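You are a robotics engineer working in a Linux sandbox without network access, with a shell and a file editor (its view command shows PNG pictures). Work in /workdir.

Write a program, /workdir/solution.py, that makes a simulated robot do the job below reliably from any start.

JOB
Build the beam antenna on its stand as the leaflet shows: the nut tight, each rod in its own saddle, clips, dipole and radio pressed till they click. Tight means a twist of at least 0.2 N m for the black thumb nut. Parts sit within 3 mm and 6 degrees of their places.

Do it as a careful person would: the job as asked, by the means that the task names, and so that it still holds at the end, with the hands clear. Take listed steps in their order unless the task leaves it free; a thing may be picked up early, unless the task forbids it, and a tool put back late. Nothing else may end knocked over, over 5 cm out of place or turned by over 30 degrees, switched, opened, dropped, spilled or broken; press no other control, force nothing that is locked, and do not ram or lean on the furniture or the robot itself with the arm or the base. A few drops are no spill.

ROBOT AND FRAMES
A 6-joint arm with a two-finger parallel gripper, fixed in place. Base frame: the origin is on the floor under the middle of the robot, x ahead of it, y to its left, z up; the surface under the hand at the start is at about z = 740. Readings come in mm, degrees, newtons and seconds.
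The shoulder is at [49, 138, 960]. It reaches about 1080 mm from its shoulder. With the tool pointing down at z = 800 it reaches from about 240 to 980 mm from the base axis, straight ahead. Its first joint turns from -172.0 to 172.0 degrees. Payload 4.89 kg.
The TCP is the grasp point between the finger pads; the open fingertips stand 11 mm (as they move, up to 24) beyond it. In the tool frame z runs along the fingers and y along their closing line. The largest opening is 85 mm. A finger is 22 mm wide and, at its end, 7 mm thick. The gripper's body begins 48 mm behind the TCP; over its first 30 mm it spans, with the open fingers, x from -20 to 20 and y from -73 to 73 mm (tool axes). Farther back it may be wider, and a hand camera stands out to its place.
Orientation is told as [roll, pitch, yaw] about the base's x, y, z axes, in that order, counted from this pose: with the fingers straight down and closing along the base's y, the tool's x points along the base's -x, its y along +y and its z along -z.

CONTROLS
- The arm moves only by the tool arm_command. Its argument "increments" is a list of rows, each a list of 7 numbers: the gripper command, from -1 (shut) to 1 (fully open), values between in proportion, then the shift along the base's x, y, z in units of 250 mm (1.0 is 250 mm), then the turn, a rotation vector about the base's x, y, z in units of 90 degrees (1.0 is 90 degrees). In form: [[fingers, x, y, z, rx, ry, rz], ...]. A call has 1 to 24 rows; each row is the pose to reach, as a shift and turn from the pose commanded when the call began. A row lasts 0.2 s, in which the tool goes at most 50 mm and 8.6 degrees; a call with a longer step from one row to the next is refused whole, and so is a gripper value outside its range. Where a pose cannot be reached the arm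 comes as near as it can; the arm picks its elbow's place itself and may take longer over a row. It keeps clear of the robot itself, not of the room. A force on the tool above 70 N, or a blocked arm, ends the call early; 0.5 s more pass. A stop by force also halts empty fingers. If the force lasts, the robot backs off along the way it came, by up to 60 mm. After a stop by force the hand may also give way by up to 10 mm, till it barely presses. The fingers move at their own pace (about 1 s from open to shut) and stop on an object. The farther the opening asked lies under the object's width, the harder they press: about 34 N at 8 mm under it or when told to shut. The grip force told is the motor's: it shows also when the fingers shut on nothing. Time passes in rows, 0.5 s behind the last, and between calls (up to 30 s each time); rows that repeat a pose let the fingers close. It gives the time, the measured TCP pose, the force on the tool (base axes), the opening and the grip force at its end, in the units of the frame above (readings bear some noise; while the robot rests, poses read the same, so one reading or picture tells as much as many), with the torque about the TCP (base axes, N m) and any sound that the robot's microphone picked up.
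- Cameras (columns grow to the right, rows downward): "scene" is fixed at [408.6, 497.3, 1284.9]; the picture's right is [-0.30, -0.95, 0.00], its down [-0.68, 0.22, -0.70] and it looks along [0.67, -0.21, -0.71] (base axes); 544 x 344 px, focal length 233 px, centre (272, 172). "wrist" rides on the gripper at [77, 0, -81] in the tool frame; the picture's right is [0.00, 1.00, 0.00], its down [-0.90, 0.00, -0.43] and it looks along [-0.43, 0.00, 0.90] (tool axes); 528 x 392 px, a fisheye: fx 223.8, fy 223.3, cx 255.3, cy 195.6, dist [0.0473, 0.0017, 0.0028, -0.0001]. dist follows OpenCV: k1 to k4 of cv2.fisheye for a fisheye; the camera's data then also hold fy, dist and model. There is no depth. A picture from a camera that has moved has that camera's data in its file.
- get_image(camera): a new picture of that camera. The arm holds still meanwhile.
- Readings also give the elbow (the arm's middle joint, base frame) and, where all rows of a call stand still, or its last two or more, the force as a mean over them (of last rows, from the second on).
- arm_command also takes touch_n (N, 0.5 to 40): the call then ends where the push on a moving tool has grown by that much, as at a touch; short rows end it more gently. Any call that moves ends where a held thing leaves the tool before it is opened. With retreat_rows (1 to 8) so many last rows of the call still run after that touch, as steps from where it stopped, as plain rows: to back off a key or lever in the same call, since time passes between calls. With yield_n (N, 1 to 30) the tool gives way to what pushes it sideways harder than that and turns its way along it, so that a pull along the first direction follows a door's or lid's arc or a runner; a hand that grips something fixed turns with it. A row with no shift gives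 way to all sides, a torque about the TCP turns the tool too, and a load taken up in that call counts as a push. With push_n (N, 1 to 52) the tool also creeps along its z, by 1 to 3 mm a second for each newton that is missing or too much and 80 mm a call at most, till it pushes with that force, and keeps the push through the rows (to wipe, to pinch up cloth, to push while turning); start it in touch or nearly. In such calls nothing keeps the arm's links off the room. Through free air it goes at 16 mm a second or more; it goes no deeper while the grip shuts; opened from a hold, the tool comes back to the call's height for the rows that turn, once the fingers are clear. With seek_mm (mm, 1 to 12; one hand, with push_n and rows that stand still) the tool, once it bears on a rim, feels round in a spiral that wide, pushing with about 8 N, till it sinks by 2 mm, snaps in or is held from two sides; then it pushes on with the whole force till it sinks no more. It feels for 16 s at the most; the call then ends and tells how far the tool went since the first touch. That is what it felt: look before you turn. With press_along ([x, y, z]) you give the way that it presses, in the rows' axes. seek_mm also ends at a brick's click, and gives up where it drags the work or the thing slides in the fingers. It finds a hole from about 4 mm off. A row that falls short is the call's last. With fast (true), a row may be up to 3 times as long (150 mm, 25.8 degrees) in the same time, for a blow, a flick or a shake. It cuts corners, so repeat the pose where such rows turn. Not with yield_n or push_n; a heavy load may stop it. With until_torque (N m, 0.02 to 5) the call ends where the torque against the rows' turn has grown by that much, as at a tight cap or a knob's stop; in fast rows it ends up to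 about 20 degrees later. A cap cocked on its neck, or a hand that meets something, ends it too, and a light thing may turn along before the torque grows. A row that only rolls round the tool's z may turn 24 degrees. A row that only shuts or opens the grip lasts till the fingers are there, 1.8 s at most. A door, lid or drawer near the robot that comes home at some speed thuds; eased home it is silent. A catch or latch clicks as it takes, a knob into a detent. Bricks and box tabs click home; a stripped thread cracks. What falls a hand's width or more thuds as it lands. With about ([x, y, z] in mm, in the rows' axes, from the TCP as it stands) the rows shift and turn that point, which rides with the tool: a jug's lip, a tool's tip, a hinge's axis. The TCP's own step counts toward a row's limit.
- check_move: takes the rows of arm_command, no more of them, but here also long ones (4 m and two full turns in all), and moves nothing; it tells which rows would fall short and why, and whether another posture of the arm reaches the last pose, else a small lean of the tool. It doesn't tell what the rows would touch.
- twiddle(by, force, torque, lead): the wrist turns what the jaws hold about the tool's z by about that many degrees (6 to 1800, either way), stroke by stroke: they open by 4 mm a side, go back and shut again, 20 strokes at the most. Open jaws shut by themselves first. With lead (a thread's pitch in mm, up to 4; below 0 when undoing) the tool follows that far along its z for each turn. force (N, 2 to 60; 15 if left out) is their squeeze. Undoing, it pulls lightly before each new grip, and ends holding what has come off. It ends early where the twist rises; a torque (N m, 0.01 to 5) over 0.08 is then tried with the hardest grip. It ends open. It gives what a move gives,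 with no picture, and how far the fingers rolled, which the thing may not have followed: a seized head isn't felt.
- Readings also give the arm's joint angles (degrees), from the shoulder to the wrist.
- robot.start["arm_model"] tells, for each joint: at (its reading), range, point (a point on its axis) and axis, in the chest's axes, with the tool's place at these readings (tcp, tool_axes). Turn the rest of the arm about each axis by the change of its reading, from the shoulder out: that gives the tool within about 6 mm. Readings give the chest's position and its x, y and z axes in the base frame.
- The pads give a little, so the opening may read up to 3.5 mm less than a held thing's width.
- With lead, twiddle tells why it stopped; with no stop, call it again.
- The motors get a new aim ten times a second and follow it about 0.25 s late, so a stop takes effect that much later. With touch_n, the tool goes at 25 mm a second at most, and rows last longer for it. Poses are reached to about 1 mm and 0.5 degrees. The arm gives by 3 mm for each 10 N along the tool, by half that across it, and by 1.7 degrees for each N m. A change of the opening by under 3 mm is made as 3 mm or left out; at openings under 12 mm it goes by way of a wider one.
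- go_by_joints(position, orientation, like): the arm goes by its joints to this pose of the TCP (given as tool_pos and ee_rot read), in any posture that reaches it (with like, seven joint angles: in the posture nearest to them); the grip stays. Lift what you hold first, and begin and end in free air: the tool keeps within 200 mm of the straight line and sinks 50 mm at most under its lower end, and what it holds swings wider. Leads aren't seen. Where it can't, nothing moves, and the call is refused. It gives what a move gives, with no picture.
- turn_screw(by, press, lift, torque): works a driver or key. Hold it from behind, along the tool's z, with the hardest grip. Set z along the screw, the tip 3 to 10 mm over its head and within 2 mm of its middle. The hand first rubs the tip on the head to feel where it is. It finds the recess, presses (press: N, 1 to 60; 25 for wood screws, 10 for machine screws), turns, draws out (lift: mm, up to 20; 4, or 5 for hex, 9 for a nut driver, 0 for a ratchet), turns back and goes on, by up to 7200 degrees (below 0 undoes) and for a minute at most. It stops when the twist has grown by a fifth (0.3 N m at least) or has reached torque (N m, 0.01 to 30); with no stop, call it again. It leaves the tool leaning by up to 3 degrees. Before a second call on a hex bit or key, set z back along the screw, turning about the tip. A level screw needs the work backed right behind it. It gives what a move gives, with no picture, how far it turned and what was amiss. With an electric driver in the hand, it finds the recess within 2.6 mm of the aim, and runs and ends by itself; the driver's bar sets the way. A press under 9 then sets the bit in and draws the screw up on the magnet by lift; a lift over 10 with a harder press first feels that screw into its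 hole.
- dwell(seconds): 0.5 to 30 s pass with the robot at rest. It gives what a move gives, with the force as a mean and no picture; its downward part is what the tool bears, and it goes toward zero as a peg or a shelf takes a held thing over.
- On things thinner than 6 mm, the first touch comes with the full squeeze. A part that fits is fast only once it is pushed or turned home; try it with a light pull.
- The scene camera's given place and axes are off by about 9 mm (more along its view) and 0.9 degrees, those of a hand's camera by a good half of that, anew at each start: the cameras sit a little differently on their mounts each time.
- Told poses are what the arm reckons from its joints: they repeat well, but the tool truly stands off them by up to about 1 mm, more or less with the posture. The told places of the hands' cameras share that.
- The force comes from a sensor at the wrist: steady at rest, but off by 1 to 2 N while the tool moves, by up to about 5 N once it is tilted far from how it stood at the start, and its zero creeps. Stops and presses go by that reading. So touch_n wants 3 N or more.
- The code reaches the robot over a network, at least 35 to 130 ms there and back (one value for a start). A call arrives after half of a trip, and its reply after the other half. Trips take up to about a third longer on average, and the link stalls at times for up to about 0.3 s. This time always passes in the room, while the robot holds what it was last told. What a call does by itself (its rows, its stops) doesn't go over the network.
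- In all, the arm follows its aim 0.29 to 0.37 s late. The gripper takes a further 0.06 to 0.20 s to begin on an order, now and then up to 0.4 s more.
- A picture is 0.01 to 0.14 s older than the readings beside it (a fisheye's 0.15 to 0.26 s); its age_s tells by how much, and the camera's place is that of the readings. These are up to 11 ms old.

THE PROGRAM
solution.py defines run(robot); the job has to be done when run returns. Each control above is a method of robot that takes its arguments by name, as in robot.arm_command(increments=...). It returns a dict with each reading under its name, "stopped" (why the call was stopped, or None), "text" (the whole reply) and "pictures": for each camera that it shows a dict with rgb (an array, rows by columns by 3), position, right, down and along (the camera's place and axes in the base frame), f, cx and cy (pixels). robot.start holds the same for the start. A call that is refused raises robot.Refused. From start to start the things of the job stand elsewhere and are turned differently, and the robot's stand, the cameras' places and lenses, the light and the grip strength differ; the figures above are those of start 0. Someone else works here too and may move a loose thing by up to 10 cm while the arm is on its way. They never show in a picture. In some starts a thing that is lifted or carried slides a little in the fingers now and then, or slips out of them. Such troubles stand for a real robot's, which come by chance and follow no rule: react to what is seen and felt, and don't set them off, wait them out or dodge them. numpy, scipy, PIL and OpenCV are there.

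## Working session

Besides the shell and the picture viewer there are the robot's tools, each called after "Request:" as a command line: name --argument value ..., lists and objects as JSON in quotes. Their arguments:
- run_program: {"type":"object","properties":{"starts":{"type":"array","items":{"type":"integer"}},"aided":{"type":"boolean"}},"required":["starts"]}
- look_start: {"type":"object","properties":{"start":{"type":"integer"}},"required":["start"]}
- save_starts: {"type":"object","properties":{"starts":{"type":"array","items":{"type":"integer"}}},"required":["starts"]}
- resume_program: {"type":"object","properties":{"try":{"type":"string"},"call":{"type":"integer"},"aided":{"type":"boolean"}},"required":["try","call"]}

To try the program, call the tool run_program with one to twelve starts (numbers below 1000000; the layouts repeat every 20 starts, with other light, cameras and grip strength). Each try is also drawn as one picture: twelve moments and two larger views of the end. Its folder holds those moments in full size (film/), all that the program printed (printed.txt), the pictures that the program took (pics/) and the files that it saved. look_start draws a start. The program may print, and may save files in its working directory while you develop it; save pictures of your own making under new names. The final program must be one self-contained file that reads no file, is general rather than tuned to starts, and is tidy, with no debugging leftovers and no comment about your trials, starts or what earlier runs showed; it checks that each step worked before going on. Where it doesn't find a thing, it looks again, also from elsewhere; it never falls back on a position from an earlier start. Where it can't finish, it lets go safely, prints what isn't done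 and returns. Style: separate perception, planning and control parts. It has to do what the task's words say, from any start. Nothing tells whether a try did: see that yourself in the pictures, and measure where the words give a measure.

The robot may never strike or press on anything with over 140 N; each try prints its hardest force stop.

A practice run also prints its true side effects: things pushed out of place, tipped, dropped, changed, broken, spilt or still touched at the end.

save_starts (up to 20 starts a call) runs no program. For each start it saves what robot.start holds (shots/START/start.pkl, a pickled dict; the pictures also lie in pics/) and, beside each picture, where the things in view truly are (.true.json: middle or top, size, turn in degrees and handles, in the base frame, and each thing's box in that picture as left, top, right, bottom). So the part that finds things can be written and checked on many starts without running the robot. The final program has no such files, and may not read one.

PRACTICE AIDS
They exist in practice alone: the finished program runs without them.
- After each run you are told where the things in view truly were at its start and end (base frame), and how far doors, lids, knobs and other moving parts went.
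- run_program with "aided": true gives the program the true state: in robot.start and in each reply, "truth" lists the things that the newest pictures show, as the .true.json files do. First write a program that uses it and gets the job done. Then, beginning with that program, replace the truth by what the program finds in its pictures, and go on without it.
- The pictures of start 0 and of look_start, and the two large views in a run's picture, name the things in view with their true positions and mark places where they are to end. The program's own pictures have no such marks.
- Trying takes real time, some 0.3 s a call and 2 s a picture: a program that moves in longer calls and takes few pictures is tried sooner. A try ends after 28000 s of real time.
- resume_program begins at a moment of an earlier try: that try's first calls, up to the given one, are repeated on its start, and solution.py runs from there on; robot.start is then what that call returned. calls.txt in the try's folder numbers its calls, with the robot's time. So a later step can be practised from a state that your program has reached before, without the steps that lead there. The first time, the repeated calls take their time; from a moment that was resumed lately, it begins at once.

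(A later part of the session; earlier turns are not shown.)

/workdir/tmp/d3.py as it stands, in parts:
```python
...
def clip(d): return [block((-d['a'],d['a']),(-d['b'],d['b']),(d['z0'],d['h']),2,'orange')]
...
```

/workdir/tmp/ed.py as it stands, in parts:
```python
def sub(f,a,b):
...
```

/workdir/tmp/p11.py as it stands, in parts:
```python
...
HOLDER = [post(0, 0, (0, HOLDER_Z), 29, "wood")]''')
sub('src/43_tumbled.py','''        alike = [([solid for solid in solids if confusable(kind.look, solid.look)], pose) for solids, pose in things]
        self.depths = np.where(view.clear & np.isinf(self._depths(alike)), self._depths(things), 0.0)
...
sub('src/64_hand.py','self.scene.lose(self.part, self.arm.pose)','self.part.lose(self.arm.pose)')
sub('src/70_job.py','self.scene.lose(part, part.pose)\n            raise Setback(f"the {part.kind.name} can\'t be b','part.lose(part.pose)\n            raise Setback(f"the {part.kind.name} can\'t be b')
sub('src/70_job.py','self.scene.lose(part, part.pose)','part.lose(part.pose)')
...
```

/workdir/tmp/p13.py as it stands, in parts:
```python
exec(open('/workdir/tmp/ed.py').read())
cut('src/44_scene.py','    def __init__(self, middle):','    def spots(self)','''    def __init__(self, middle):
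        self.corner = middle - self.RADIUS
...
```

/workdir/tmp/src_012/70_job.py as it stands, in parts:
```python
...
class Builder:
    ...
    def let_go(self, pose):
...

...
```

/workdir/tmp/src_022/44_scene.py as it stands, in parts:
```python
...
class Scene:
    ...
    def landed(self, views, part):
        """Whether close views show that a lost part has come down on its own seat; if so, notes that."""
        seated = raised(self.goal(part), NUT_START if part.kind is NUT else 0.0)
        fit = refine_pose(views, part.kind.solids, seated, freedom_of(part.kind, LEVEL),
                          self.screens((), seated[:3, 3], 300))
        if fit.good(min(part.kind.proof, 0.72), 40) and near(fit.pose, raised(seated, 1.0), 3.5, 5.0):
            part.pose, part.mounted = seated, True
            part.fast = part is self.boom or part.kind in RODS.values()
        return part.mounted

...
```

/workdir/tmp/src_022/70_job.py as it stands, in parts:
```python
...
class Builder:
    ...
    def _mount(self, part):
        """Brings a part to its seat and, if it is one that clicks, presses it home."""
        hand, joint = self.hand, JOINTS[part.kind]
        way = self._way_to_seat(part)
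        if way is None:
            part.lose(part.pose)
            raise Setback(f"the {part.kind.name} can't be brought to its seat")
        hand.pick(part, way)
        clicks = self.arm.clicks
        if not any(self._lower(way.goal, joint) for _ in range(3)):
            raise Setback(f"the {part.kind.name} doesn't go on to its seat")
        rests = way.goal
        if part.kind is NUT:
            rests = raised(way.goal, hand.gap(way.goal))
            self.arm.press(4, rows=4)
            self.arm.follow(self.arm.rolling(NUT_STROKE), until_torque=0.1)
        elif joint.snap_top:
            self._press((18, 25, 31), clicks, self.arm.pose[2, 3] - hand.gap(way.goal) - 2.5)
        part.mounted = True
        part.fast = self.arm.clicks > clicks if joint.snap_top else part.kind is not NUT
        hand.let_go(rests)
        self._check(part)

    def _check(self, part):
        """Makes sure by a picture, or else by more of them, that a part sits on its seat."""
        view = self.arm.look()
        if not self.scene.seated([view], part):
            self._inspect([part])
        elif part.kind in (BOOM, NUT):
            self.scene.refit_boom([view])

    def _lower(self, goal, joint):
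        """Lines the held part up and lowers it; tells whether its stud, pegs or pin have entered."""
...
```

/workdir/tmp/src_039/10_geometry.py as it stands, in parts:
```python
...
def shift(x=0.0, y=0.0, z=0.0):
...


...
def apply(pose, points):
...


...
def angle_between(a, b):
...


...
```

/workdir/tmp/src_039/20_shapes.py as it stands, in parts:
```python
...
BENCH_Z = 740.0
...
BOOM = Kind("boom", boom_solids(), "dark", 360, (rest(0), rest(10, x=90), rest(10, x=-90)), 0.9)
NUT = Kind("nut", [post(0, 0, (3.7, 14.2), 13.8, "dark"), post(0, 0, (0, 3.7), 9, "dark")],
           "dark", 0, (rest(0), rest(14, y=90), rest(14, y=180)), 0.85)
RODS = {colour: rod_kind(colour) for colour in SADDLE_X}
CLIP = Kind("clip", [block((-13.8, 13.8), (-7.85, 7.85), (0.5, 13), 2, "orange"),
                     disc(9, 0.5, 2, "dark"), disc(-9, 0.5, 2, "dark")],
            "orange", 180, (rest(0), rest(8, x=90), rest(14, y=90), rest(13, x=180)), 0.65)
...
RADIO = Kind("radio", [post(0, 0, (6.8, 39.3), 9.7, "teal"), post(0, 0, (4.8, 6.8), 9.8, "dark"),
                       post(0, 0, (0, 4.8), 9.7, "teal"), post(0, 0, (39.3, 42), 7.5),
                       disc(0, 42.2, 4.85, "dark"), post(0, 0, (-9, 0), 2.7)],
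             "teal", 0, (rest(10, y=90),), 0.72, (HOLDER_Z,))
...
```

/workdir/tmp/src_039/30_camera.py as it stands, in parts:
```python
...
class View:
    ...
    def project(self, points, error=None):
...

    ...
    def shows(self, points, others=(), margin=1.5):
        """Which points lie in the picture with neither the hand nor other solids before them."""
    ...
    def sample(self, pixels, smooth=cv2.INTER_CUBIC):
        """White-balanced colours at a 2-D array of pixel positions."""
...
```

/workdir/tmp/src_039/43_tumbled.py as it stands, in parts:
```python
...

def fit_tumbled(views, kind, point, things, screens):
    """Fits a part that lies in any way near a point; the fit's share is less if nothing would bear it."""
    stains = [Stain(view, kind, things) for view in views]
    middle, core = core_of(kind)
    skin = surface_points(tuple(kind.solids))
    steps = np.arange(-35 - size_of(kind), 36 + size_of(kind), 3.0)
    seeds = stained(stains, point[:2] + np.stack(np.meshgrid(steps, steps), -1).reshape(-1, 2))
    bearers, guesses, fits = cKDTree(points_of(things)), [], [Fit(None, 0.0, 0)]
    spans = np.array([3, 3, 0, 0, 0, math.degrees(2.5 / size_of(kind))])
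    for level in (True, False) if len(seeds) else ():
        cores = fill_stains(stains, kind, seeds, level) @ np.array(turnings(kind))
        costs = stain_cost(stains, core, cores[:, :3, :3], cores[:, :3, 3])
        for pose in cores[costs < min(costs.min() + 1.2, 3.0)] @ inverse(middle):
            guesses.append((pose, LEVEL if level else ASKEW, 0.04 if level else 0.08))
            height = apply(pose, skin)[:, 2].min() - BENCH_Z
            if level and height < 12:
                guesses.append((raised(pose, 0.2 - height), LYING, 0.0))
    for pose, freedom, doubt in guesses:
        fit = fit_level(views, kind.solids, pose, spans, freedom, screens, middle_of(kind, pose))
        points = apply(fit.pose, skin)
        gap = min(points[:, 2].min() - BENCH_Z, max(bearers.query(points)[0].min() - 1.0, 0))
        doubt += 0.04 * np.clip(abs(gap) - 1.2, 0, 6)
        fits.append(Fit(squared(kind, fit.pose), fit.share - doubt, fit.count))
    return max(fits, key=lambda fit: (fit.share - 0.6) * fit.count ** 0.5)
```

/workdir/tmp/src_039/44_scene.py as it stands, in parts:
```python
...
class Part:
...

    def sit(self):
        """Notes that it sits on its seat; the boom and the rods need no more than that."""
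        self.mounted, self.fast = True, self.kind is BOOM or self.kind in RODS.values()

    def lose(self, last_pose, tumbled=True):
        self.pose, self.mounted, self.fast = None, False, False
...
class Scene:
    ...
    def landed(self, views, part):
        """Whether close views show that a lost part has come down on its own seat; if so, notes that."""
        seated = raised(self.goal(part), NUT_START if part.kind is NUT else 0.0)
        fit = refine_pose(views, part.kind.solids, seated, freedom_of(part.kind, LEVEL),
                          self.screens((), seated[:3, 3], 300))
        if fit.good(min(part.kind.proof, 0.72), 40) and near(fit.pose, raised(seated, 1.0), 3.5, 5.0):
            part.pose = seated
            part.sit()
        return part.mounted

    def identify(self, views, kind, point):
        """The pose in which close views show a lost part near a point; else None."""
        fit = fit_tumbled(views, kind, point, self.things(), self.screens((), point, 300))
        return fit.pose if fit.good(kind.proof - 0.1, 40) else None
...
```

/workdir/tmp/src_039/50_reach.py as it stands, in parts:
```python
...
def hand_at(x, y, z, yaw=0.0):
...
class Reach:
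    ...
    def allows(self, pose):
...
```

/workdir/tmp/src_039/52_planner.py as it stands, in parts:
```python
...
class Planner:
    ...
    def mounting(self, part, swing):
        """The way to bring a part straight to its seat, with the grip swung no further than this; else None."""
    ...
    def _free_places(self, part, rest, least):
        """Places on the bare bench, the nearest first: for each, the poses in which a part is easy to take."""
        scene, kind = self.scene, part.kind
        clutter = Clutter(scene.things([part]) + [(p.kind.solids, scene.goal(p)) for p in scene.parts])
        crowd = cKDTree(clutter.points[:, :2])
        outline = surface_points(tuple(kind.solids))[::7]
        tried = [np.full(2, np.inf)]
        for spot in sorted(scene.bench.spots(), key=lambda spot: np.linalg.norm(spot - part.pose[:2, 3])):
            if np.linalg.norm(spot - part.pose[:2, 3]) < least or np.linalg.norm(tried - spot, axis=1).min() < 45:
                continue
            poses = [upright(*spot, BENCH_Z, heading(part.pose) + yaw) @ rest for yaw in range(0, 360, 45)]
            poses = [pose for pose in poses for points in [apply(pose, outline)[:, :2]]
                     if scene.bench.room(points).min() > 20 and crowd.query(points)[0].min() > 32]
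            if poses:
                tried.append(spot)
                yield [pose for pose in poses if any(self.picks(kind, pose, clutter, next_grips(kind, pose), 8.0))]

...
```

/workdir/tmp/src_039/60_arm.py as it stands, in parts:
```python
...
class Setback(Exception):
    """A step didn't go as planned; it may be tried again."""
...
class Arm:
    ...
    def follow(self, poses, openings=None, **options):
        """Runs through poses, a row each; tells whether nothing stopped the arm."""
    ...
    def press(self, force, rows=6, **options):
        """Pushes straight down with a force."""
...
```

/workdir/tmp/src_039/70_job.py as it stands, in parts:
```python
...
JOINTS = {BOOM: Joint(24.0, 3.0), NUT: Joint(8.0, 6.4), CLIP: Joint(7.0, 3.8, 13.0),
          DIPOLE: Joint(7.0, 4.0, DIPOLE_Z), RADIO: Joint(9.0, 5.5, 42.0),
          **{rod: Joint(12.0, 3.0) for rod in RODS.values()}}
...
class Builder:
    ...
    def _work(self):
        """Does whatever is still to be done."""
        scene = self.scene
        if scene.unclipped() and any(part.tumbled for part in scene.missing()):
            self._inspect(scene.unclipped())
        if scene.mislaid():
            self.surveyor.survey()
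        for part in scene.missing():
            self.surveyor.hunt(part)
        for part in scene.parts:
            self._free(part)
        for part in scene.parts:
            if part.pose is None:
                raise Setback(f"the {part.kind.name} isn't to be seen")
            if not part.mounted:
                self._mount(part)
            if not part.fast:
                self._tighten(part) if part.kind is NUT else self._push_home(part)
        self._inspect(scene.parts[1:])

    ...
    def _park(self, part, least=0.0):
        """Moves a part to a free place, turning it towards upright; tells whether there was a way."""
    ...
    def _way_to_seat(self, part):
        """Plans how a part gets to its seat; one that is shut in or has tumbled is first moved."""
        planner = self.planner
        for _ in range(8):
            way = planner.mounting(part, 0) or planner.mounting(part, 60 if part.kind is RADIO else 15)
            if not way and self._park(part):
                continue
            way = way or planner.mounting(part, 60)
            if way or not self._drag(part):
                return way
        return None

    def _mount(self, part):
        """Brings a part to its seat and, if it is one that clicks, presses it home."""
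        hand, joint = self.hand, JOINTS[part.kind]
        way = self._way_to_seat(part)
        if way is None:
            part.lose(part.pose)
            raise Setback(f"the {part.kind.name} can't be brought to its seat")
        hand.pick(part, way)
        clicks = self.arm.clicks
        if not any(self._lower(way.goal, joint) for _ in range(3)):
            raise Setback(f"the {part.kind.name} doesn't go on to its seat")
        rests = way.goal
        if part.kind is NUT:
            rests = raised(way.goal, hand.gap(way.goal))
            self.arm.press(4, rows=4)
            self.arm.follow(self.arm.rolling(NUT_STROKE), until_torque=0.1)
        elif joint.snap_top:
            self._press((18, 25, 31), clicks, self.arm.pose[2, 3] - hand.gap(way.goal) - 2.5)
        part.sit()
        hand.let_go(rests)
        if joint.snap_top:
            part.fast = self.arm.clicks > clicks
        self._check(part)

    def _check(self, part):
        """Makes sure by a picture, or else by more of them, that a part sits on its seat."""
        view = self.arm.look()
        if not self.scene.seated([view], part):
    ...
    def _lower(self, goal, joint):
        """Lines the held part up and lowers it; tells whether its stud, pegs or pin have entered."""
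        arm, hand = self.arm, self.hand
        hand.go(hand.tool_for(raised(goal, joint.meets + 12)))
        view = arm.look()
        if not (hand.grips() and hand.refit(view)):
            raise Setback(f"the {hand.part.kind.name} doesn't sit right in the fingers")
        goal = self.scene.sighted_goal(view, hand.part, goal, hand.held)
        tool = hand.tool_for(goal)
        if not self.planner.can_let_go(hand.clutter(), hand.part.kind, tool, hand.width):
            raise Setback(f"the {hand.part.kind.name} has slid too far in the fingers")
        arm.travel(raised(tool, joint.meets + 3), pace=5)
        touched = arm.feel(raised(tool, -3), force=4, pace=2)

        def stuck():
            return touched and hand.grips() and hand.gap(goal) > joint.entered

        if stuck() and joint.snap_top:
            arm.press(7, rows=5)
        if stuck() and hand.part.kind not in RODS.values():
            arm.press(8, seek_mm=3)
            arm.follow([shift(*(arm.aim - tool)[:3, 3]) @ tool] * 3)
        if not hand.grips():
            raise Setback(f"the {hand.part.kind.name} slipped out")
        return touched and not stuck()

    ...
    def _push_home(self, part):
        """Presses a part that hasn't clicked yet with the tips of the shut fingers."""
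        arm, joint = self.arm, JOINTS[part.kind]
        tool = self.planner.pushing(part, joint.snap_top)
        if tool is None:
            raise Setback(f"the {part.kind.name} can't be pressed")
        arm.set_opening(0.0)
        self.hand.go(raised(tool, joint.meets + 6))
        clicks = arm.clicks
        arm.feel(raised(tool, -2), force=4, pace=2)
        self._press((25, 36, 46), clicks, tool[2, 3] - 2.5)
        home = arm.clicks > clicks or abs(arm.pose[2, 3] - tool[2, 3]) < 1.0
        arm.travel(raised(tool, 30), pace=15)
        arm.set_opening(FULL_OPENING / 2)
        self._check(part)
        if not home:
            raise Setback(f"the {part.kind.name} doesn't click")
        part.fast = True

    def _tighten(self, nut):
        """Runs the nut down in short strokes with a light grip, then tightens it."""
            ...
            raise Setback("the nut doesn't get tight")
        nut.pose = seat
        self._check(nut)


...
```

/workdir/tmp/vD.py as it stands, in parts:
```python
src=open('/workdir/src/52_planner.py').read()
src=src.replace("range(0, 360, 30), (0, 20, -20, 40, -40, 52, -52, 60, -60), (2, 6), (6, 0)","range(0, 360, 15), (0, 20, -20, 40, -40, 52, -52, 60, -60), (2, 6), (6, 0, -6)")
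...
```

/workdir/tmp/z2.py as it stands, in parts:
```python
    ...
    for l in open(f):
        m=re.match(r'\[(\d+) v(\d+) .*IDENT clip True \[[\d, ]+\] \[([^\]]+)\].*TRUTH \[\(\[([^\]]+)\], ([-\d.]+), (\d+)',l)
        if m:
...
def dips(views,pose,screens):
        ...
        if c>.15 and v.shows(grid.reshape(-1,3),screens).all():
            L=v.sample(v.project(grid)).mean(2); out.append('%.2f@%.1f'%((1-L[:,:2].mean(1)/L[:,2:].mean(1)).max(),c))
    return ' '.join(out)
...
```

```bash
cd /workdir && python3 - <<'E'
p='tmp/z2.py'; s=open(p).read()
s=s.replace(r"IDENT clip True \[",r"IDENT clip True +\[")
s=s.replace("L[:,:2].mean(1)/L[:,2:].mean(1)","L[:,:2].max(1)/L[:,2:].min(1)")
open(p,'w').write(s)
E
timeout 570 python3 tmp/z2.py
```

```text
018_start100 v112 tilt0 -> [-0. -0.  1.]
      ['-0.07@0.3', '-0.07@0.3', '-0.03@0.8 -0.02@0.8']
018_start103 v99 tilt180 -> [ 0.  0. -1.]
      [ 0.  0. -1.] 0.99/243 0.67@0.8 0.78@0.8 0.76@0.8
      [ 0. -0.  1.] 0.99/193 
      [ 0.8 -0.6 -0.2] 0.71/211 -0.07@0.7 0.02@0.2
      [-0.8  0.6  0.2] 0.69/205 -0.15@0.3
018_start103 v116 tilt180 -> [-0.  0. -1.]
      [-0. -0.  1.] 1.00/215 
      [ 0.  0. -1.] 0.99/278 0.74@0.8 0.76@0.8 0.76@0.8 0.66@0.8
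      [ 0.9 -0.5 -0. ] 0.73/239 -0.07@0.5
      [-0.9  0.5  0. ] 0.71/239 -0.19@0.5
018_start105 v90 tilt90 -> [-0.9  0.3  0. ]
      [-0.9  0.3  0. ] 0.90/222 -0.03@0.2
      [ 0.9 -0.3 -0. ] 0.84/230 -0.06@0.2 -0.06@0.5
      [-0.3 -1.   0. ] 0.64/225 -0.35@0.2 -0.27@0.5
      [0.3 1.  0. ] 0.64/227 -0.04@0.4 -0.18@0.2
018_start105 v104 tilt90 -> [ 0.2  1.  -0. ]
      [ 0.2  1.  -0. ] 0.86/215 0.58@0.4 0.07@0.2
      [-0.2 -1.   0. ] 0.82/214 0.05@0.2 -0.10@0.5
      [ 0. -0.  1.] 0.79/198 
      [-0. -0. -1.] 0.69/230 -0.04@0.8 -0.04@0.8 0.01@0.8 -0.10@0.8
018_start106 v24 tilt0 -> [ 0. -0.  1.]
      ['-0.07@0.8 -0.07@0.8 -0.03@0.8 -0.03@0.9', '-0.08@0.8 -0.07@0.8 -0.03@0.8 -0.03@0.9', '-0.07@0.8 -0.08@0.8 -0.03@0.8 -0.03@0.9']
018_start106 v88 tilt0 -> [-0.  0.  1.]
      ['-0.05@0.2 0.14@0.5', '-0.09@0.2 0.13@0.5', '-0.15@0.5']
018_start106 v106 tilt90 -> [-0.8  0.6  0. ]
      [-0.8  0.6  0. ] 0.95/202 0.58@0.5
      [ 0.8 -0.6 -0. ] 0.93/201 0.02@0.5
      [-0.1  0.1  1. ] 0.83/191 
      [ 0.1 -0.1 -1. ] 0.73/223 -0.11@0.8 -0.14@0.9 0.01@0.8 -0.10@0.8
018_start106 v120 tilt0 -> [-0. -0.  1.]
      ['0.06@0.4 -0.03@0.3', '0.08@0.4 -0.02@0.3', '0.08@0.3 -0.03@0.4']
018_start107 v70 tilt0 -> [-0.  0.  1.]
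      ['0.03@0.2 0.07@0.5', '0.05@0.2 0.05@0.5', '-0.01@0.8 -0.02@0.8 -0.00@0.9']
018_start107 v77 tilt0 -> [-0.  0.  1.]
      ['-0.08@0.2 0.05@0.5', '-0.07@0.2 0.07@0.5', '-0.06@0.8 -0.05@0.8 -0.02@0.9']
018_start107 v96 tilt0 -> [-0.  0.  1.]
      ['-0.05@0.2 -0.10@0.5', '-0.01@0.8 -0.07@0.8', '-0.02@0.8 -0.06@0.8']
018_start107 v103 tilt0 -> [-0.  0.  1.]
      ['0.06@0.2 -0.16@0.5', '-0.15@0.2 -0.12@0.5', '-0.03@0.8 0.00@0.8']
018_start107 v123 tilt180 -> [-0. -0. -1.]
      [-0. -0. -1.] 0.99/187 0.70@0.8 0.71@0.8 0.88@0.9 0.88@0.9
      [0. 0. 1.] 0.99/158 
      [-0.7  0.7  0. ] 0.91/174 -0.01@0.2 -0.16@0.4
      [ 0.7 -0.7 -0. ] 0.87/175 -0.22@0.4 -0.02@0.2
018_start111 v114 tilt180 -> [ 0. -0. -1.]
      [-0.  0.  1.] 1.00/216 
      [ 0. -0. -1.] 1.00/276 0.70@0.8 0.75@0.8 0.76@0.8 0.72@0.8
      [ 0.4 -0.9  0. ] 0.91/248 -0.06@0.3 -0.09@0.4
      [-0.4  0.9  0. ] 0.90/248 -0.12@0.4 -0.09@0.4
018_start111 v142 tilt180 -> [-0.  0. -1.]
      [ 0. -0.  1.] 0.99/155 
      [-0.  0. -1.] 0.98/179 0.70@0.8 0.73@0.8 0.70@0.8
      [-0.5 -0.9 -0. ] 0.72/162 
      [0.5 0.9 0. ] 0.71/166 -0.11@0.5
      [-0.4  0.2  0.9] 0.68/137 
019_start101 v25 tilt0 -> [ 0. -0.  1.]
      ['-0.05@0.5 -0.08@0.2', '-0.12@0.5 -0.08@0.2', '-0.05@0.5 0.05@0.2']
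019_start101 v244 tilt0 none
019_start102 v114 tilt0 -> [0. 0. 1.]
      ['-0.13@0.5', '-0.18@0.5', '-0.04@0.8 -0.03@0.8 -0.03@0.8 0.00@0.8']
019_start102 v129 tilt0 -> [-0. -0.  1.]
      ['0.13@0.2 -0.15@0.5', '0.13@0.2 -0.15@0.5', '0.00@0.2 -0.24@0.5']
019_start104 v126 tilt0 -> [-0. -0.  1.]
      ['0.01@0.2 -0.07@0.4', '-0.01@0.2 -0.08@0.4', '-0.02@0.2']
019_start108 v103 tilt90 -> [ 0.7 -0.7 -0. ]
      [ 0.7 -0.7 -0. ] 0.98/202 0.59@0.5
      [-0.7  0.7  0. ] 0.94/202 -0.06@0.5
      [ 0. -0.  1.] 0.78/182 
      [-0.1  0.1 -1. ] 0.68/226 -0.01@0.8 -0.05@0.7 -0.02@0.8 -0.08@0.9
019_start110 v139 tilt0 -> [-0. -0.  1.]
      ['-0.06@0.3 0.22@0.4', '-0.11@0.3 0.15@0.4', '-0.07@0.4 -0.11@0.3']
019_start110 v152 tilt0 -> [-0. -0.  1.]
      ['-0.16@0.3 -0.02@0.4', '-0.09@0.3 -0.06@0.4', '-0.05@0.3 -0.12@0.4']
019_start110 v165 tilt0 -> [-0. -0.  1.]
      ['-0.24@0.5', '-0.70@0.5', '-0.22@0.5']
019_start110 v184 tilt10 -> [-0.  -0.2  1. ]
      [-0.  -0.2  1. ] 0.98/225 
      [-1.   0.1  0.1] 0.84/248 -0.15@0.3 -0.45@0.5
      [ 1.  -0.1 -0.1] 0.81/248 -0.04@0.3 -0.11@0.5
      [ 0.   0.2 -1. ] 0.76/289 -0.05@0.9 -0.11@0.7 -0.03@0.6 0.00@0.8
023_start131 v62 tilt0 -> [0. 0. 1.]
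      ['-0.05@0.5 -0.02@0.2', '-0.04@0.5 -0.03@0.2', '-0.05@0.2 -0.18@0.5']
023_start131 v78 tilt0 -> [0. 0. 1.]
      ['-0.15@0.4 -0.01@0.3', '-0.12@0.4 -0.01@0.3', '0.03@0.3 -0.03@0.4']
024_start132 v59 tilt90 -> [-1.  -0.2  0. ]
      [0. 0. 1.] 0.97/213 
      [-1.  -0.2  0. ] 0.90/253 -0.05@0.3 0.49@0.4
      [ 1.   0.2 -0. ] 0.86/251 0.02@0.3 -0.04@0.4
      [ 0. -0. -1.] 0.80/282 -0.07@0.8 -0.00@0.8 -0.02@0.8 -0.10@0.8
038_start1048 v11 tilt0 -> [-0.  0.  1.]
      ['-0.26@0.5', '-0.01@0.8 -0.04@0.8 -0.07@0.8', '-0.01@0.8 -0.04@0.8 -0.07@0.8']
038_start1048 v20 tilt0 -> [-0.  0.  1.]
      ['-0.01@0.8 -0.01@0.8 -0.04@0.8 0.00@0.8', '-0.01@0.8 -0.01@0.8 -0.04@0.8 -0.01@0.8', '0.04@0.2']
300 344 tilt180 -> [ 0.5 -0.9  0. ]
      [0. 0. 1.] 0.82/197 
      [-0. -0. -1.] 0.82/244 0.51@0.8 0.55@0.8 0.53@0.8 0.56@0.8
      [ 0.5 -0.9 -0. ] 0.77/232 0.01@0.4 -0.01@0.3
      [-0.5  0.9  0.1] 0.75/236 -0.03@0.2 -0.09@0.3
300 456 tilt90 -> [ 0.3 -0.9  0. ]
      [ 0.3 -0.9  0. ] 0.86/220 -0.00@0.4 -0.04@0.3
      [0. 0. 1.] 0.86/204 
      [-0.3  0.9 -0. ] 0.83/228 0.28@0.3 0.27@0.4
      [-0. -0. -1.] 0.71/244 -0.01@0.8 -0.05@0.8 -0.05@0.8 -0.06@0.8
300 504 tilt180 -> [ 0.  0. -1.]
      [ 0. -0. -1.] 0.97/244 0.56@0.8 0.62@0.8 0.60@0.8 0.54@0.8
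      [-0.  0.  1.] 0.96/204 
      [-0.8  0.5  0.2] 0.76/213 -0.12@0.3
      [ 0.8 -0.5 -0.2] 0.73/219 -0.05@0.2 -0.06@0.7 0.01@0.2
300 553 tilt90 -> [ 0.3 -1.  -0. ]
      [-0.  0.  1.] 0.89/205 
      [ 0.3 -1.  -0. ] 0.87/248 0.19@0.4 0.23@0.3
      [-0.3  1.   0. ] 0.85/248 -0.07@0.3 -0.02@0.4
      [-0.1  0.1 -1. ] 0.71/274 -0.03@0.9 -0.01@0.8 -0.01@0.8 -0.07@0.9
```

```bash
cd /workdir && python3 - <<'E'
exec(open('tmp/ed.py').read())
sub('src/43_tumbled.py','''def fit_tumbled(views,''','''def hole_evidence(views, clip, screens):
    """From -1 to 1: whether a clip's two holes show where its pose has them; 0 if they face no view."""
    grid = apply(clip, [[(x, y, 0.5) for x in (-9, 9, -3, 0, 3)] for y in (-2, 0, 2)])
    views = [view for view in views if angle_between(clip[:3, 3] - view.eye, clip[:3, 2]) < 74]
    levels = [view.sample(view.project(grid)).mean(2) + 1 for view in views
              if view.shows(grid.reshape(-1, 3), screens).all()]
    dips = [np.max(1 - level[:, :2].max(1) / level[:, 2:].min(1)) for level in levels]
    return float(np.clip((max(dips) - 0.17) / 0.1, -1, 1)) if dips else 0.0


def fit_tumbled(views,''')
sub('src/43_tumbled.py','''        doubt += 0.04 * np.clip(abs(gap) - 1.2, 0, 6)
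''','''        doubt += 0.04 * np.clip(abs(gap) - 1.2, 0, 6)
        if kind is CLIP:
            doubt -= 0.1 * hole_evidence(views, fit.pose, screens)
''')
sub('src/52_planner.py','''        """Places on the bare bench, the nearest first: for each, the poses in which a part is easy to take."""''',
'''        """Bare places within reach, the nearest first: for each, the poses in which a part is easy to take."""''')
sub('src/52_planner.py','''            if np.linalg.norm(spot - part.pose[:2, 3]) < least or np.linalg.norm(tried - spot, axis=1).min() < 45:
                continue
''','''            if (np.linalg.norm(spot - part.pose[:2, 3]) < least or np.linalg.norm(tried - spot, axis=1).min() < 45
                    or not self.reach.allows(hand_at(*spot, BENCH_Z + 90))):
                continue
''')
sub('src/70_job.py','''        for _ in range(8):
            way = planner.mounting(part, 0) or planner.mounting(part, 60 if part.kind is RADIO else 15)
            if not way and self._park(part):
''','''        for moves in range(8):
            way = planner.mounting(part, 0) or planner.mounting(part, 60 if part.kind is RADIO else 15)
            if not way and self._park(part, least=30.0 * moves):
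''')
E
timeout 500 python3 tmp/z2.py | grep -- "->\|none"; sed -n 96,116p runs/039_start307/calls.txt | tr '\n' ';'; echo; sed -n 58,76p runs/039_start300/calls.txt | tr '\n' ';'
```

```text
018_start100 v112 tilt0 -> [-0. -0.  1.]
018_start103 v99 tilt180 -> [ 0.  0. -1.]
018_start103 v116 tilt180 -> [-0.  0. -1.]
018_start105 v90 tilt90 -> [-0.9  0.3  0. ]
018_start105 v104 tilt90 -> [ 0.2  1.  -0. ]
018_start106 v24 tilt0 -> [ 0. -0.  1.]
018_start106 v88 tilt0 -> [-0.  0.  1.]
018_start106 v106 tilt90 -> [-0.8  0.6  0. ]
018_start106 v120 tilt0 -> [-0. -0.  1.]
018_start107 v70 tilt0 -> [-0.  0.  1.]
018_start107 v77 tilt0 -> [-0.  0.  1.]
018_start107 v96 tilt0 -> [-0.  0.  1.]
018_start107 v103 tilt0 -> [-0.  0.  1.]
018_start107 v123 tilt180 -> [-0. -0. -1.]
018_start111 v114 tilt180 -> [ 0. -0. -1.]
018_start111 v142 tilt180 -> [-0.  0. -1.]
019_start101 v25 tilt0 -> [ 0. -0.  1.]
019_start101 v244 tilt0 none
019_start102 v114 tilt0 -> [0. 0. 1.]
019_start102 v129 tilt0 -> [-0. -0.  1.]
019_start104 v126 tilt0 -> [-0. -0.  1.]
019_start108 v103 tilt90 -> [ 0.7 -0.7 -0. ]
019_start110 v139 tilt0 -> [-0. -0.  1.]
019_start110 v152 tilt0 -> [-0. -0.  1.]
019_start110 v165 tilt0 -> [-0. -0.  1.]
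019_start110 v184 tilt10 -> [-0.  -0.2  1. ]
023_start131 v62 tilt0 -> [0. 0. 1.]
023_start131 v78 tilt0 -> [0. 0. 1.]
024_start132 v59 tilt90 -> [-1.  -0.2  0. ]
038_start1048 v11 tilt0 -> [-0.  0.  1.]
038_start1048 v20 tilt0 -> [-0.  0.  1.]
300 344 tilt180 -> [-0. -0. -1.]
300 456 tilt90 -> [-0.3  0.9 -0. ]
300 504 tilt180 -> [ 0.  0. -1.]
300 553 tilt90 -> [ 0.3 -1.  -0. ]
96 214.5 s arm_command;97 218.9 s arm_command;98 219.0 s get_image;99 222.7 s arm_command;100 224.2 s arm_command;101 225.8 s arm_command;102 229.3 s arm_command;103 229.4 s get_image;104 231.4 s arm_command;105 233.1 s arm_command;106 234.7 s arm_command;107 236.7 s arm_command;108 238.4 s arm_command;109 240.4 s arm_command;110 240.5 s get_image;111 241.6 s arm_command;112 245.4 s arm_command;113 247.4 s arm_command;114 249.1 s arm_command;115 250.7 s arm_command;116 253.8 s arm_command;
58 118.7 s arm_command;59 120.0 s arm_command;60 121.9 s arm_command;61 121.9 s get_image;62 124.5 s arm_command;63 128.0 s arm_command;64 128.1 s get_image;65 131.7 s arm_command;66 133.0 s arm_command;67 134.5 s arm_command;68 138.8 s arm_command;69 138.9 s get_image;70 140.7 s arm_command;71 142.3 s arm_command;72 143.8 s arm_command;73 145.7 s arm_command;74 147.5 s arm_command;75 149.4 s arm_command;76 149.4 s get_image;
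```

```bash
cd /workdir && cat > solution.py <<'E'
def run(robot):
    print(robot.start["text"], robot.start.get("stopped"))
E
```

```text
(no output)
```

Request:
resume_program --try "039_start307" --call 107

```text
start 307: the program ran to its end; ended at 237 s after 0 calls; force stops 0; side effects: ba nut is still touched; picture: runs/040_start307/film.png
truly, at the start (base frame, mm): antenna boom middle [867.0, 369.0, 755.0], turned -90.0 degrees; red antenna rod middle [697.0, -16.0, 759.0], turned -108.0 degrees; yellow antenna rod middle [730.0, 87.0, 759.0], turned -108.0 degrees; green antenna rod middle [687.0, -50.0, 759.0], turned -108.0 degrees; blue antenna rod middle [719.0, 52.0, 759.0], turned -108.0 degrees; purple antenna rod middle [708.0, 18.0, 759.0], turned -108.0 degrees; black thumb nut middle [747.0, 154.0, 747.0], turned -15.0 degrees; orange rod clip middle [579.0, 367.0, 747.0], turned -105.0 degrees; orange rod clip middle [594.0, 477.0, 747.0], turned -53.0 degrees; orange rod clip middle [600.0, 426.0, 747.0], turned -93.0 degrees; orange rod clip middle [542.0, 438.0, 747.0], turned -65.0 degrees; orange rod clip middle [592.0, 317.0, 747.0], turned -71.0 degrees; white dipole block middle [667.0, 232.0, 750.0], turned 111.0 degrees; teal link radio middle [831.0, 1.0, 773.0], turned -56.0 degrees; rod rest middle [708.0, 18.0, 750.0], turned -108.0 degrees; plug stand middle [831.0, 1.0, 748.0], turned -56.0 degrees
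truly, at the end (base frame, mm): antenna boom middle [670.0, 340.0, 810.0], turned -90.0 degrees; red antenna rod middle [697.0, -16.0, 759.0], turned -108.0 degrees; yellow antenna rod middle [730.0, 87.0, 759.0], turned -108.0 degrees; green antenna rod middle [687.0, -50.0, 759.0], turned -108.0 degrees; blue antenna rod middle [719.0, 52.0, 759.0], turned -108.0 degrees; purple antenna rod middle [708.0, 18.0, 759.0], turned -108.0 degrees; black thumb nut middle [670.0, 340.0, 822.0], turned -150.0 degrees; orange rod clip middle [530.0, 232.0, 747.0], turned 164.0 degrees; orange rod clip middle [786.0, 521.0, 747.0], turned -54.0 degrees; orange rod clip middle [530.0, 504.0, 747.0], turned -138.0 degrees; orange rod clip middle [542.0, 438.0, 747.0], turned -65.0 degrees; orange rod clip middle [546.0, 281.0, 747.0], turned -26.0 degrees; white dipole block middle [546.0, 121.0, 750.0], turned 21.0 degrees; teal link radio middle [831.0, 1.0, 773.0], turned -56.0 degrees; rod rest middle [708.0, 18.0, 750.0], turned -108.0 degrees; leaflet middle [1024.0, 280.0, 873.0], turned -85.0 degrees
time: 236.7
tool_pos: [669.9, 340.5, 843.3]
ee_rot: [0.1, 0.0, -128.3]
contact_force: [-4.1, -0.8, 2.7]
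torque: [-0.01, -0.11, 0.03]
width: 26.1
gripper_force: 27.6
joint angles: [18.1, 37.2, 0.0, 85.8, 123.0, 90.0, 146.5]
elbow: [302.0, 87.2, 1299.0]
joints allow a turn about the tool's z of: [20.0, -320.0]
chest position: [-0.1, -0.1, 959.9]
chest axes: [[1.0, 0.0, 0.0002], [0.0, 1.0, 0.0], [-0.0002, 0.0, 1.0]] None
```

Request:
resume_program --try "039_start307" --call 106

```text
start 307: the program ran to its end; ended at 235 s after 0 calls; force stops 0; side effects: ba nut is still touched; picture: runs/041_start307/film.png
truly, at the start (base frame, mm): antenna boom middle [867.0, 369.0, 755.0], turned -90.0 degrees; red antenna rod middle [697.0, -16.0, 759.0], turned -108.0 degrees; yellow antenna rod middle [730.0, 87.0, 759.0], turned -108.0 degrees; green antenna rod middle [687.0, -50.0, 759.0], turned -108.0 degrees; blue antenna rod middle [719.0, 52.0, 759.0], turned -108.0 degrees; purple antenna rod middle [708.0, 18.0, 759.0], turned -108.0 degrees; black thumb nut middle [747.0, 154.0, 747.0], turned -15.0 degrees; orange rod clip middle [579.0, 367.0, 747.0], turned -105.0 degrees; orange rod clip middle [594.0, 477.0, 747.0], turned -53.0 degrees; orange rod clip middle [600.0, 426.0, 747.0], turned -93.0 degrees; orange rod clip middle [542.0, 438.0, 747.0], turned -65.0 degrees; orange rod clip middle [592.0, 317.0, 747.0], turned -71.0 degrees; white dipole block middle [667.0, 232.0, 750.0], turned 111.0 degrees; teal link radio middle [831.0, 1.0, 773.0], turned -56.0 degrees; rod rest middle [708.0, 18.0, 750.0], turned -108.0 degrees; plug stand middle [831.0, 1.0, 748.0], turned -56.0 degrees
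truly, at the end (base frame, mm): antenna boom middle [670.0, 340.0, 810.0], turned -90.0 degrees; red antenna rod middle [697.0, -16.0, 759.0], turned -108.0 degrees; yellow antenna rod middle [730.0, 87.0, 759.0], turned -108.0 degrees; green antenna rod middle [687.0, -50.0, 759.0], turned -108.0 degrees; blue antenna rod middle [719.0, 52.0, 759.0], turned -108.0 degrees; purple antenna rod middle [708.0, 18.0, 759.0], turned -108.0 degrees; black thumb nut middle [670.0, 340.0, 822.0], turned -74.0 degrees; orange rod clip middle [530.0, 232.0, 747.0], turned 164.0 degrees; orange rod clip middle [786.0, 521.0, 747.0], turned -54.0 degrees; orange rod clip middle [530.0, 504.0, 747.0], turned -138.0 degrees; orange rod clip middle [542.0, 438.0, 747.0], turned -65.0 degrees; orange rod clip middle [546.0, 281.0, 747.0], turned -26.0 degrees; white dipole block middle [546.0, 121.0, 750.0], turned 21.0 degrees; teal link radio middle [831.0, 1.0, 773.0], turned -56.0 degrees; rod rest middle [708.0, 18.0, 750.0], turned -108.0 degrees; leaflet middle [1024.0, 280.0, 873.0], turned -85.0 degrees
time: 234.7
tool_pos: [670.0, 340.5, 843.6]
ee_rot: [0.1, 0.1, -52.4]
contact_force: [-3.4, -1.6, 3.7]
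mean force: [-3.12, -1.65, 3.54]
torque: [0.07, 0.04, 0.0]
width: 26.1
gripper_force: 27.5
joint angles: [18.1, 37.2, 0.0, 85.8, 123.0, 89.9, 70.5]
elbow: [302.0, 85.9, 1298.9]
joints allow a turn about the tool's z of: [100.0, -240.0]
chest position: [-0.1, -0.1, 959.9]
chest axes: [[1.0, 0.0, 0.0001], [0.0, 1.0, 0.0001], [-0.0001, -0.0001, 1.0]] None
```

```bash
cd /workdir && cp tmp/final_039.py solution.py
```

```text
(no output)
```

```bash
cd /workdir && sed -n 80,98p runs/039_start307/calls.txt | tr '\n' ';'; ls runs/039_start307/pics | grep png | tr '\n' ' ' | cut -c1-500; grep -n get_image runs/039_start307/calls.txt | head -26 | cut -d' ' -f1 | cut -d: -f1 | tr '\n' ' '
```

```text
80 165.3 s arm_command;81 166.5 s arm_command;82 171.3 s arm_command;83 173.4 s arm_command;84 173.6 s get_image;85 177.6 s arm_command;86 179.1 s arm_command;87 180.7 s arm_command;88 183.9 s arm_command;89 184.0 s get_image;90 185.8 s arm_command;91 189.4 s arm_command;92 207.1 s arm_command;93 208.5 s arm_command;94 210.7 s arm_command;95 212.6 s arm_command;96 214.5 s arm_command;97 218.9 s arm_command;98 219.0 s get_image;000_scene.png 000_wrist.png 002_wrist.png 005_wrist.png 007_wrist.png 010_wrist.png 012_wrist.png 015_wrist.png 018_wrist.png 020_wrist.png 023_wrist.png 025_wrist.png 029_wrist.png 036_wrist.png 045_wrist.png 052_wrist.png 061_wrist.png 067_wrist.png 076_wrist.png 082_wrist.png 091_wrist.png 097_wrist.png 107_wrist.png 113_wrist.png 124_wrist.png 129_wrist.png 137_wrist.png 210_wrist.png 214_wrist.png 219_wrist.png 225_wrist.png 228_wrist.png 233_wrist.png 239_wrist.png 242_wrist.png 247_wrist.
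2 4 6 8 10 12 14 16 18 20 23 28 35 40 47 52 59 64 71 76 84 89 98 103 110 174 
```

```bash
cd /workdir && cat > solution.py <<'E'
def run(robot):
    print(*[l for l in robot.start["text"].split("\n") if not l.startswith(("chest","elbow","joint"))], robot.start.get("stopped"), sep="; ")
E
```

```text
(no output)
```

Request:
resume_program --try "039_start307" --call 92

```text
start 307: the program ran to its end; ended at 207 s after 0 calls; force stops 0; side effects: ba boom is still touched; picture: runs/042_start307/film.png
truly, at the start (base frame, mm): antenna boom middle [867.0, 369.0, 755.0], turned -90.0 degrees; red antenna rod middle [697.0, -16.0, 759.0], turned -108.0 degrees; yellow antenna rod middle [730.0, 87.0, 759.0], turned -108.0 degrees; green antenna rod middle [687.0, -50.0, 759.0], turned -108.0 degrees; blue antenna rod middle [719.0, 52.0, 759.0], turned -108.0 degrees; purple antenna rod middle [708.0, 18.0, 759.0], turned -108.0 degrees; black thumb nut middle [747.0, 154.0, 747.0], turned -15.0 degrees; orange rod clip middle [579.0, 367.0, 747.0], turned -105.0 degrees; orange rod clip middle [594.0, 477.0, 747.0], turned -53.0 degrees; orange rod clip middle [600.0, 426.0, 747.0], turned -93.0 degrees; orange rod clip middle [542.0, 438.0, 747.0], turned -65.0 degrees; orange rod clip middle [592.0, 317.0, 747.0], turned -71.0 degrees; white dipole block middle [667.0, 232.0, 750.0], turned 111.0 degrees; teal link radio middle [831.0, 1.0, 773.0], turned -56.0 degrees; rod rest middle [708.0, 18.0, 750.0], turned -108.0 degrees; plug stand middle [831.0, 1.0, 748.0], turned -56.0 degrees
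truly, at the end (base frame, mm): antenna boom middle [669.0, 340.0, 810.0], turned -89.0 degrees; red antenna rod middle [697.0, -16.0, 759.0], turned -108.0 degrees; yellow antenna rod middle [730.0, 87.0, 759.0], turned -108.0 degrees; green antenna rod middle [687.0, -50.0, 759.0], turned -108.0 degrees; blue antenna rod middle [719.0, 52.0, 759.0], turned -108.0 degrees; purple antenna rod middle [708.0, 18.0, 759.0], turned -108.0 degrees; black thumb nut middle [747.0, 154.0, 747.0], turned -15.0 degrees; orange rod clip middle [530.0, 232.0, 747.0], turned 164.0 degrees; orange rod clip middle [786.0, 521.0, 747.0], turned -54.0 degrees; orange rod clip middle [530.0, 504.0, 747.0], turned -138.0 degrees; orange rod clip middle [542.0, 438.0, 747.0], turned -65.0 degrees; orange rod clip middle [546.0, 281.0, 747.0], turned -26.0 degrees; white dipole block middle [546.0, 121.0, 750.0], turned 21.0 degrees; teal link radio middle [831.0, 1.0, 773.0], turned -56.0 degrees; rod rest middle [708.0, 18.0, 750.0], turned -108.0 degrees; leaflet middle [1024.0, 280.0, 873.0], turned -85.0 degrees
time: 207.1; tool_pos: [669.1, 340.1, 821.9]; ee_rot: [-1.2, -0.3, 90.8]; contact_force: [10.8, 7.3, 2.8]; mean force: [0.21, -0.35, 6.47]; torque: [0.05, -0.18, -0.01]; width: 19.9; gripper_force: 36.9; the tool went since the first touch: [-1.3, -0.6, 0.2]; None
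```

Request:
resume_program --try "039_start307" --call 95

```text
start 307: the program ran to its end; ended at 213 s after 0 calls; force stops 0; side effects: none; picture: runs/043_start307/film.png
truly, at the start (base frame, mm): antenna boom middle [867.0, 369.0, 755.0], turned -90.0 degrees; red antenna rod middle [697.0, -16.0, 759.0], turned -108.0 degrees; yellow antenna rod middle [730.0, 87.0, 759.0], turned -108.0 degrees; green antenna rod middle [687.0, -50.0, 759.0], turned -108.0 degrees; blue antenna rod middle [719.0, 52.0, 759.0], turned -108.0 degrees; purple antenna rod middle [708.0, 18.0, 759.0], turned -108.0 degrees; black thumb nut middle [747.0, 154.0, 747.0], turned -15.0 degrees; orange rod clip middle [579.0, 367.0, 747.0], turned -105.0 degrees; orange rod clip middle [594.0, 477.0, 747.0], turned -53.0 degrees; orange rod clip middle [600.0, 426.0, 747.0], turned -93.0 degrees; orange rod clip middle [542.0, 438.0, 747.0], turned -65.0 degrees; orange rod clip middle [592.0, 317.0, 747.0], turned -71.0 degrees; white dipole block middle [667.0, 232.0, 750.0], turned 111.0 degrees; teal link radio middle [831.0, 1.0, 773.0], turned -56.0 degrees; rod rest middle [708.0, 18.0, 750.0], turned -108.0 degrees; plug stand middle [831.0, 1.0, 748.0], turned -56.0 degrees
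truly, at the end (base frame, mm): antenna boom middle [670.0, 340.0, 810.0], turned -90.0 degrees; red antenna rod middle [697.0, -16.0, 759.0], turned -108.0 degrees; yellow antenna rod middle [730.0, 87.0, 759.0], turned -108.0 degrees; green antenna rod middle [687.0, -50.0, 759.0], turned -108.0 degrees; blue antenna rod middle [719.0, 52.0, 759.0], turned -108.0 degrees; purple antenna rod middle [708.0, 18.0, 759.0], turned -108.0 degrees; black thumb nut middle [747.0, 154.0, 747.0], turned -15.0 degrees; orange rod clip middle [530.0, 232.0, 747.0], turned 164.0 degrees; orange rod clip middle [786.0, 521.0, 747.0], turned -54.0 degrees; orange rod clip middle [530.0, 504.0, 747.0], turned -138.0 degrees; orange rod clip middle [542.0, 438.0, 747.0], turned -65.0 degrees; orange rod clip middle [546.0, 281.0, 747.0], turned -26.0 degrees; white dipole block middle [546.0, 121.0, 750.0], turned 21.0 degrees; teal link radio middle [831.0, 1.0, 773.0], turned -56.0 degrees; rod rest middle [708.0, 18.0, 750.0], turned -108.0 degrees; leaflet middle [1024.0, 280.0, 873.0], turned -85.0 degrees
time: 212.6; tool_pos: [665.3, 338.2, 870.2]; ee_rot: [0.4, 0.5, 90.2]; contact_force: [-0.3, -0.9, 0.1]; mean force: [-0.3, -0.86, 0.31]; torque: [0.13, -0.06, -0.01]; width: 26.9; gripper_force: 0.0; None
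```

```bash
cd /workdir && cp tmp/final_039.py solution.py
```

```text
(no output)
```

```bash
cd /workdir && python3 - <<'E'
exec(open('tmp/ed.py').read())
sub('src/70_job.py','''        if stuck() and joint.snap_top:
            arm.press(7, rows=5)
        if stuck() and hand.part.kind not in RODS.values():
            arm.press(8, seek_mm=3)
            arm.follow([shift(*(arm.aim - tool)[:3, 3]) @ tool] * 3)
''','''        if stuck() and hand.part.kind not in RODS.values():
            arm.press(7, rows=5)
            if stuck():
                arm.press(8, seek_mm=3)
                arm.follow([shift(*(arm.aim - tool)[:3, 3]) @ tool] * 3)
''')
sub('src/70_job.py','''        part.sit()
        hand.let_go(rests)
        if joint.snap_top:
            part.fast = self.arm.clicks > clicks
        self._check(part)
''','''        part.mounted = True
        hand.let_go(rests)
        self._check(part)
        part.fast = self.arm.clicks > clicks if joint.snap_top else part.kind is not NUT

    def _fasten(self, part):
        """Screws or presses a mounted part home; the boom and the rods need only sit right."""
        if part.kind is NUT:
            self._tighten(part)
        elif JOINTS[part.kind].snap_top:
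            self._push_home(part)
        self._check(part)
        part.fast = True
''')
sub('src/70_job.py','''                self._tighten(part) if part.kind is NUT else self._push_home(part)
''','''                self._fasten(part)
''')
sub('src/70_job.py','''        self._check(part)
        if not home:
            raise Setback(f"the {part.kind.name} doesn't click")
        part.fast = True
''','''        if not home:
            self._check(part)
            raise Setback(f"the {part.kind.name} doesn't click")
''')
sub('src/70_job.py','''        nut.pose = seat
        self._check(nut)
''','''        nut.pose = seat
''')
sub('src/44_scene.py','''    def sit(self):
        """Notes that it sits on its seat; the boom and the rods need no more than that."""
        self.mounted, self.fast = True, self.kind is BOOM or self.kind in RODS.values()

''','')
sub('src/44_scene.py','''            part.pose = seated
            part.sit()
''','''            part.pose, part.mounted = seated, True
''')
E
sed -n '/def _push_home/,$p' src/70_job.py; grep -n "sit()" src/*.py hooks.py
echo 'Part.sit=lambda p:setattr(p,"mounted",True)' >> dev.py; echo 'Part.sit=lambda p:setattr(p,"mounted",True)' >> hooks.py
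```

```text
    def _push_home(self, part):
        """Presses a part that hasn't clicked yet with the tips of the shut fingers."""
        arm, joint = self.arm, JOINTS[part.kind]
        tool = self.planner.pushing(part, joint.snap_top)
        if tool is None:
            raise Setback(f"the {part.kind.name} can't be pressed")
        arm.set_opening(0.0)
        self.hand.go(raised(tool, joint.meets + 6))
        clicks = arm.clicks
        arm.feel(raised(tool, -2), force=4, pace=2)
        self._press((25, 36, 46), clicks, tool[2, 3] - 2.5)
        home = arm.clicks > clicks or abs(arm.pose[2, 3] - tool[2, 3]) < 1.0
        arm.travel(raised(tool, 30), pace=15)
        arm.set_opening(FULL_OPENING / 2)
        if not home:
            self._check(part)
            raise Setback(f"the {part.kind.name} doesn't click")

    def _tighten(self, nut):
        """Runs the nut down in short strokes with a light grip, then tightens it."""
        arm, seat = self.arm, self.scene.goal(nut)
        width = PINCHES[NUT][0].width
        start = self.planner.nut_grip(seat, NUT_STROKE / 2)
        height = (nut.pose - seat)[2, 3]
        lead = NUT_PITCH * NUT_STROKE / 360
        arm.set_opening(width + 6)
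        self.hand.go(raised(start, height + 22))
        idle = arm.force
        if arm.feel(raised(start, height)):
            raise Setback("the fingers don't get round the nut")
        for _ in range(NUT_STROKES):
            resists = "torque" in arm.stop
            back = [arm.aim, *arm.rolling(wrap(heading(arm.aim) - heading(start))), raised(start, height)]
            arm.follow(back + back[-1:], [width + 6] * len(back) + [width - 5])
            if resists:
                arm.twiddle(by=NUT_STROKE, lead=NUT_PITCH, force=25, torque=NUT_TORQUE)
                nut.fast = "torque" in arm.stop
                if nut.fast:
                    break
            else:
                arm.follow(arm.rolling(NUT_STROKE, lead), until_torque=0.08)
                start = shift(*np.clip(0.05 * (arm.force - idle)[:2], -0.3, 0.3)) @ start
            height = max(height - lead, 0.0)
            nut.pose = raised(seat, height)
        arm.set_opening(width + 6)
        arm.travel(backed(arm.aim, 12), backed(arm.aim, Planner.LOOK_BACK), pace=15)
        if not nut.fast:
            raise Setback("the nut doesn't get tight")
        nut.pose = seat


def run(robot):
    Builder(robot).build()
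```

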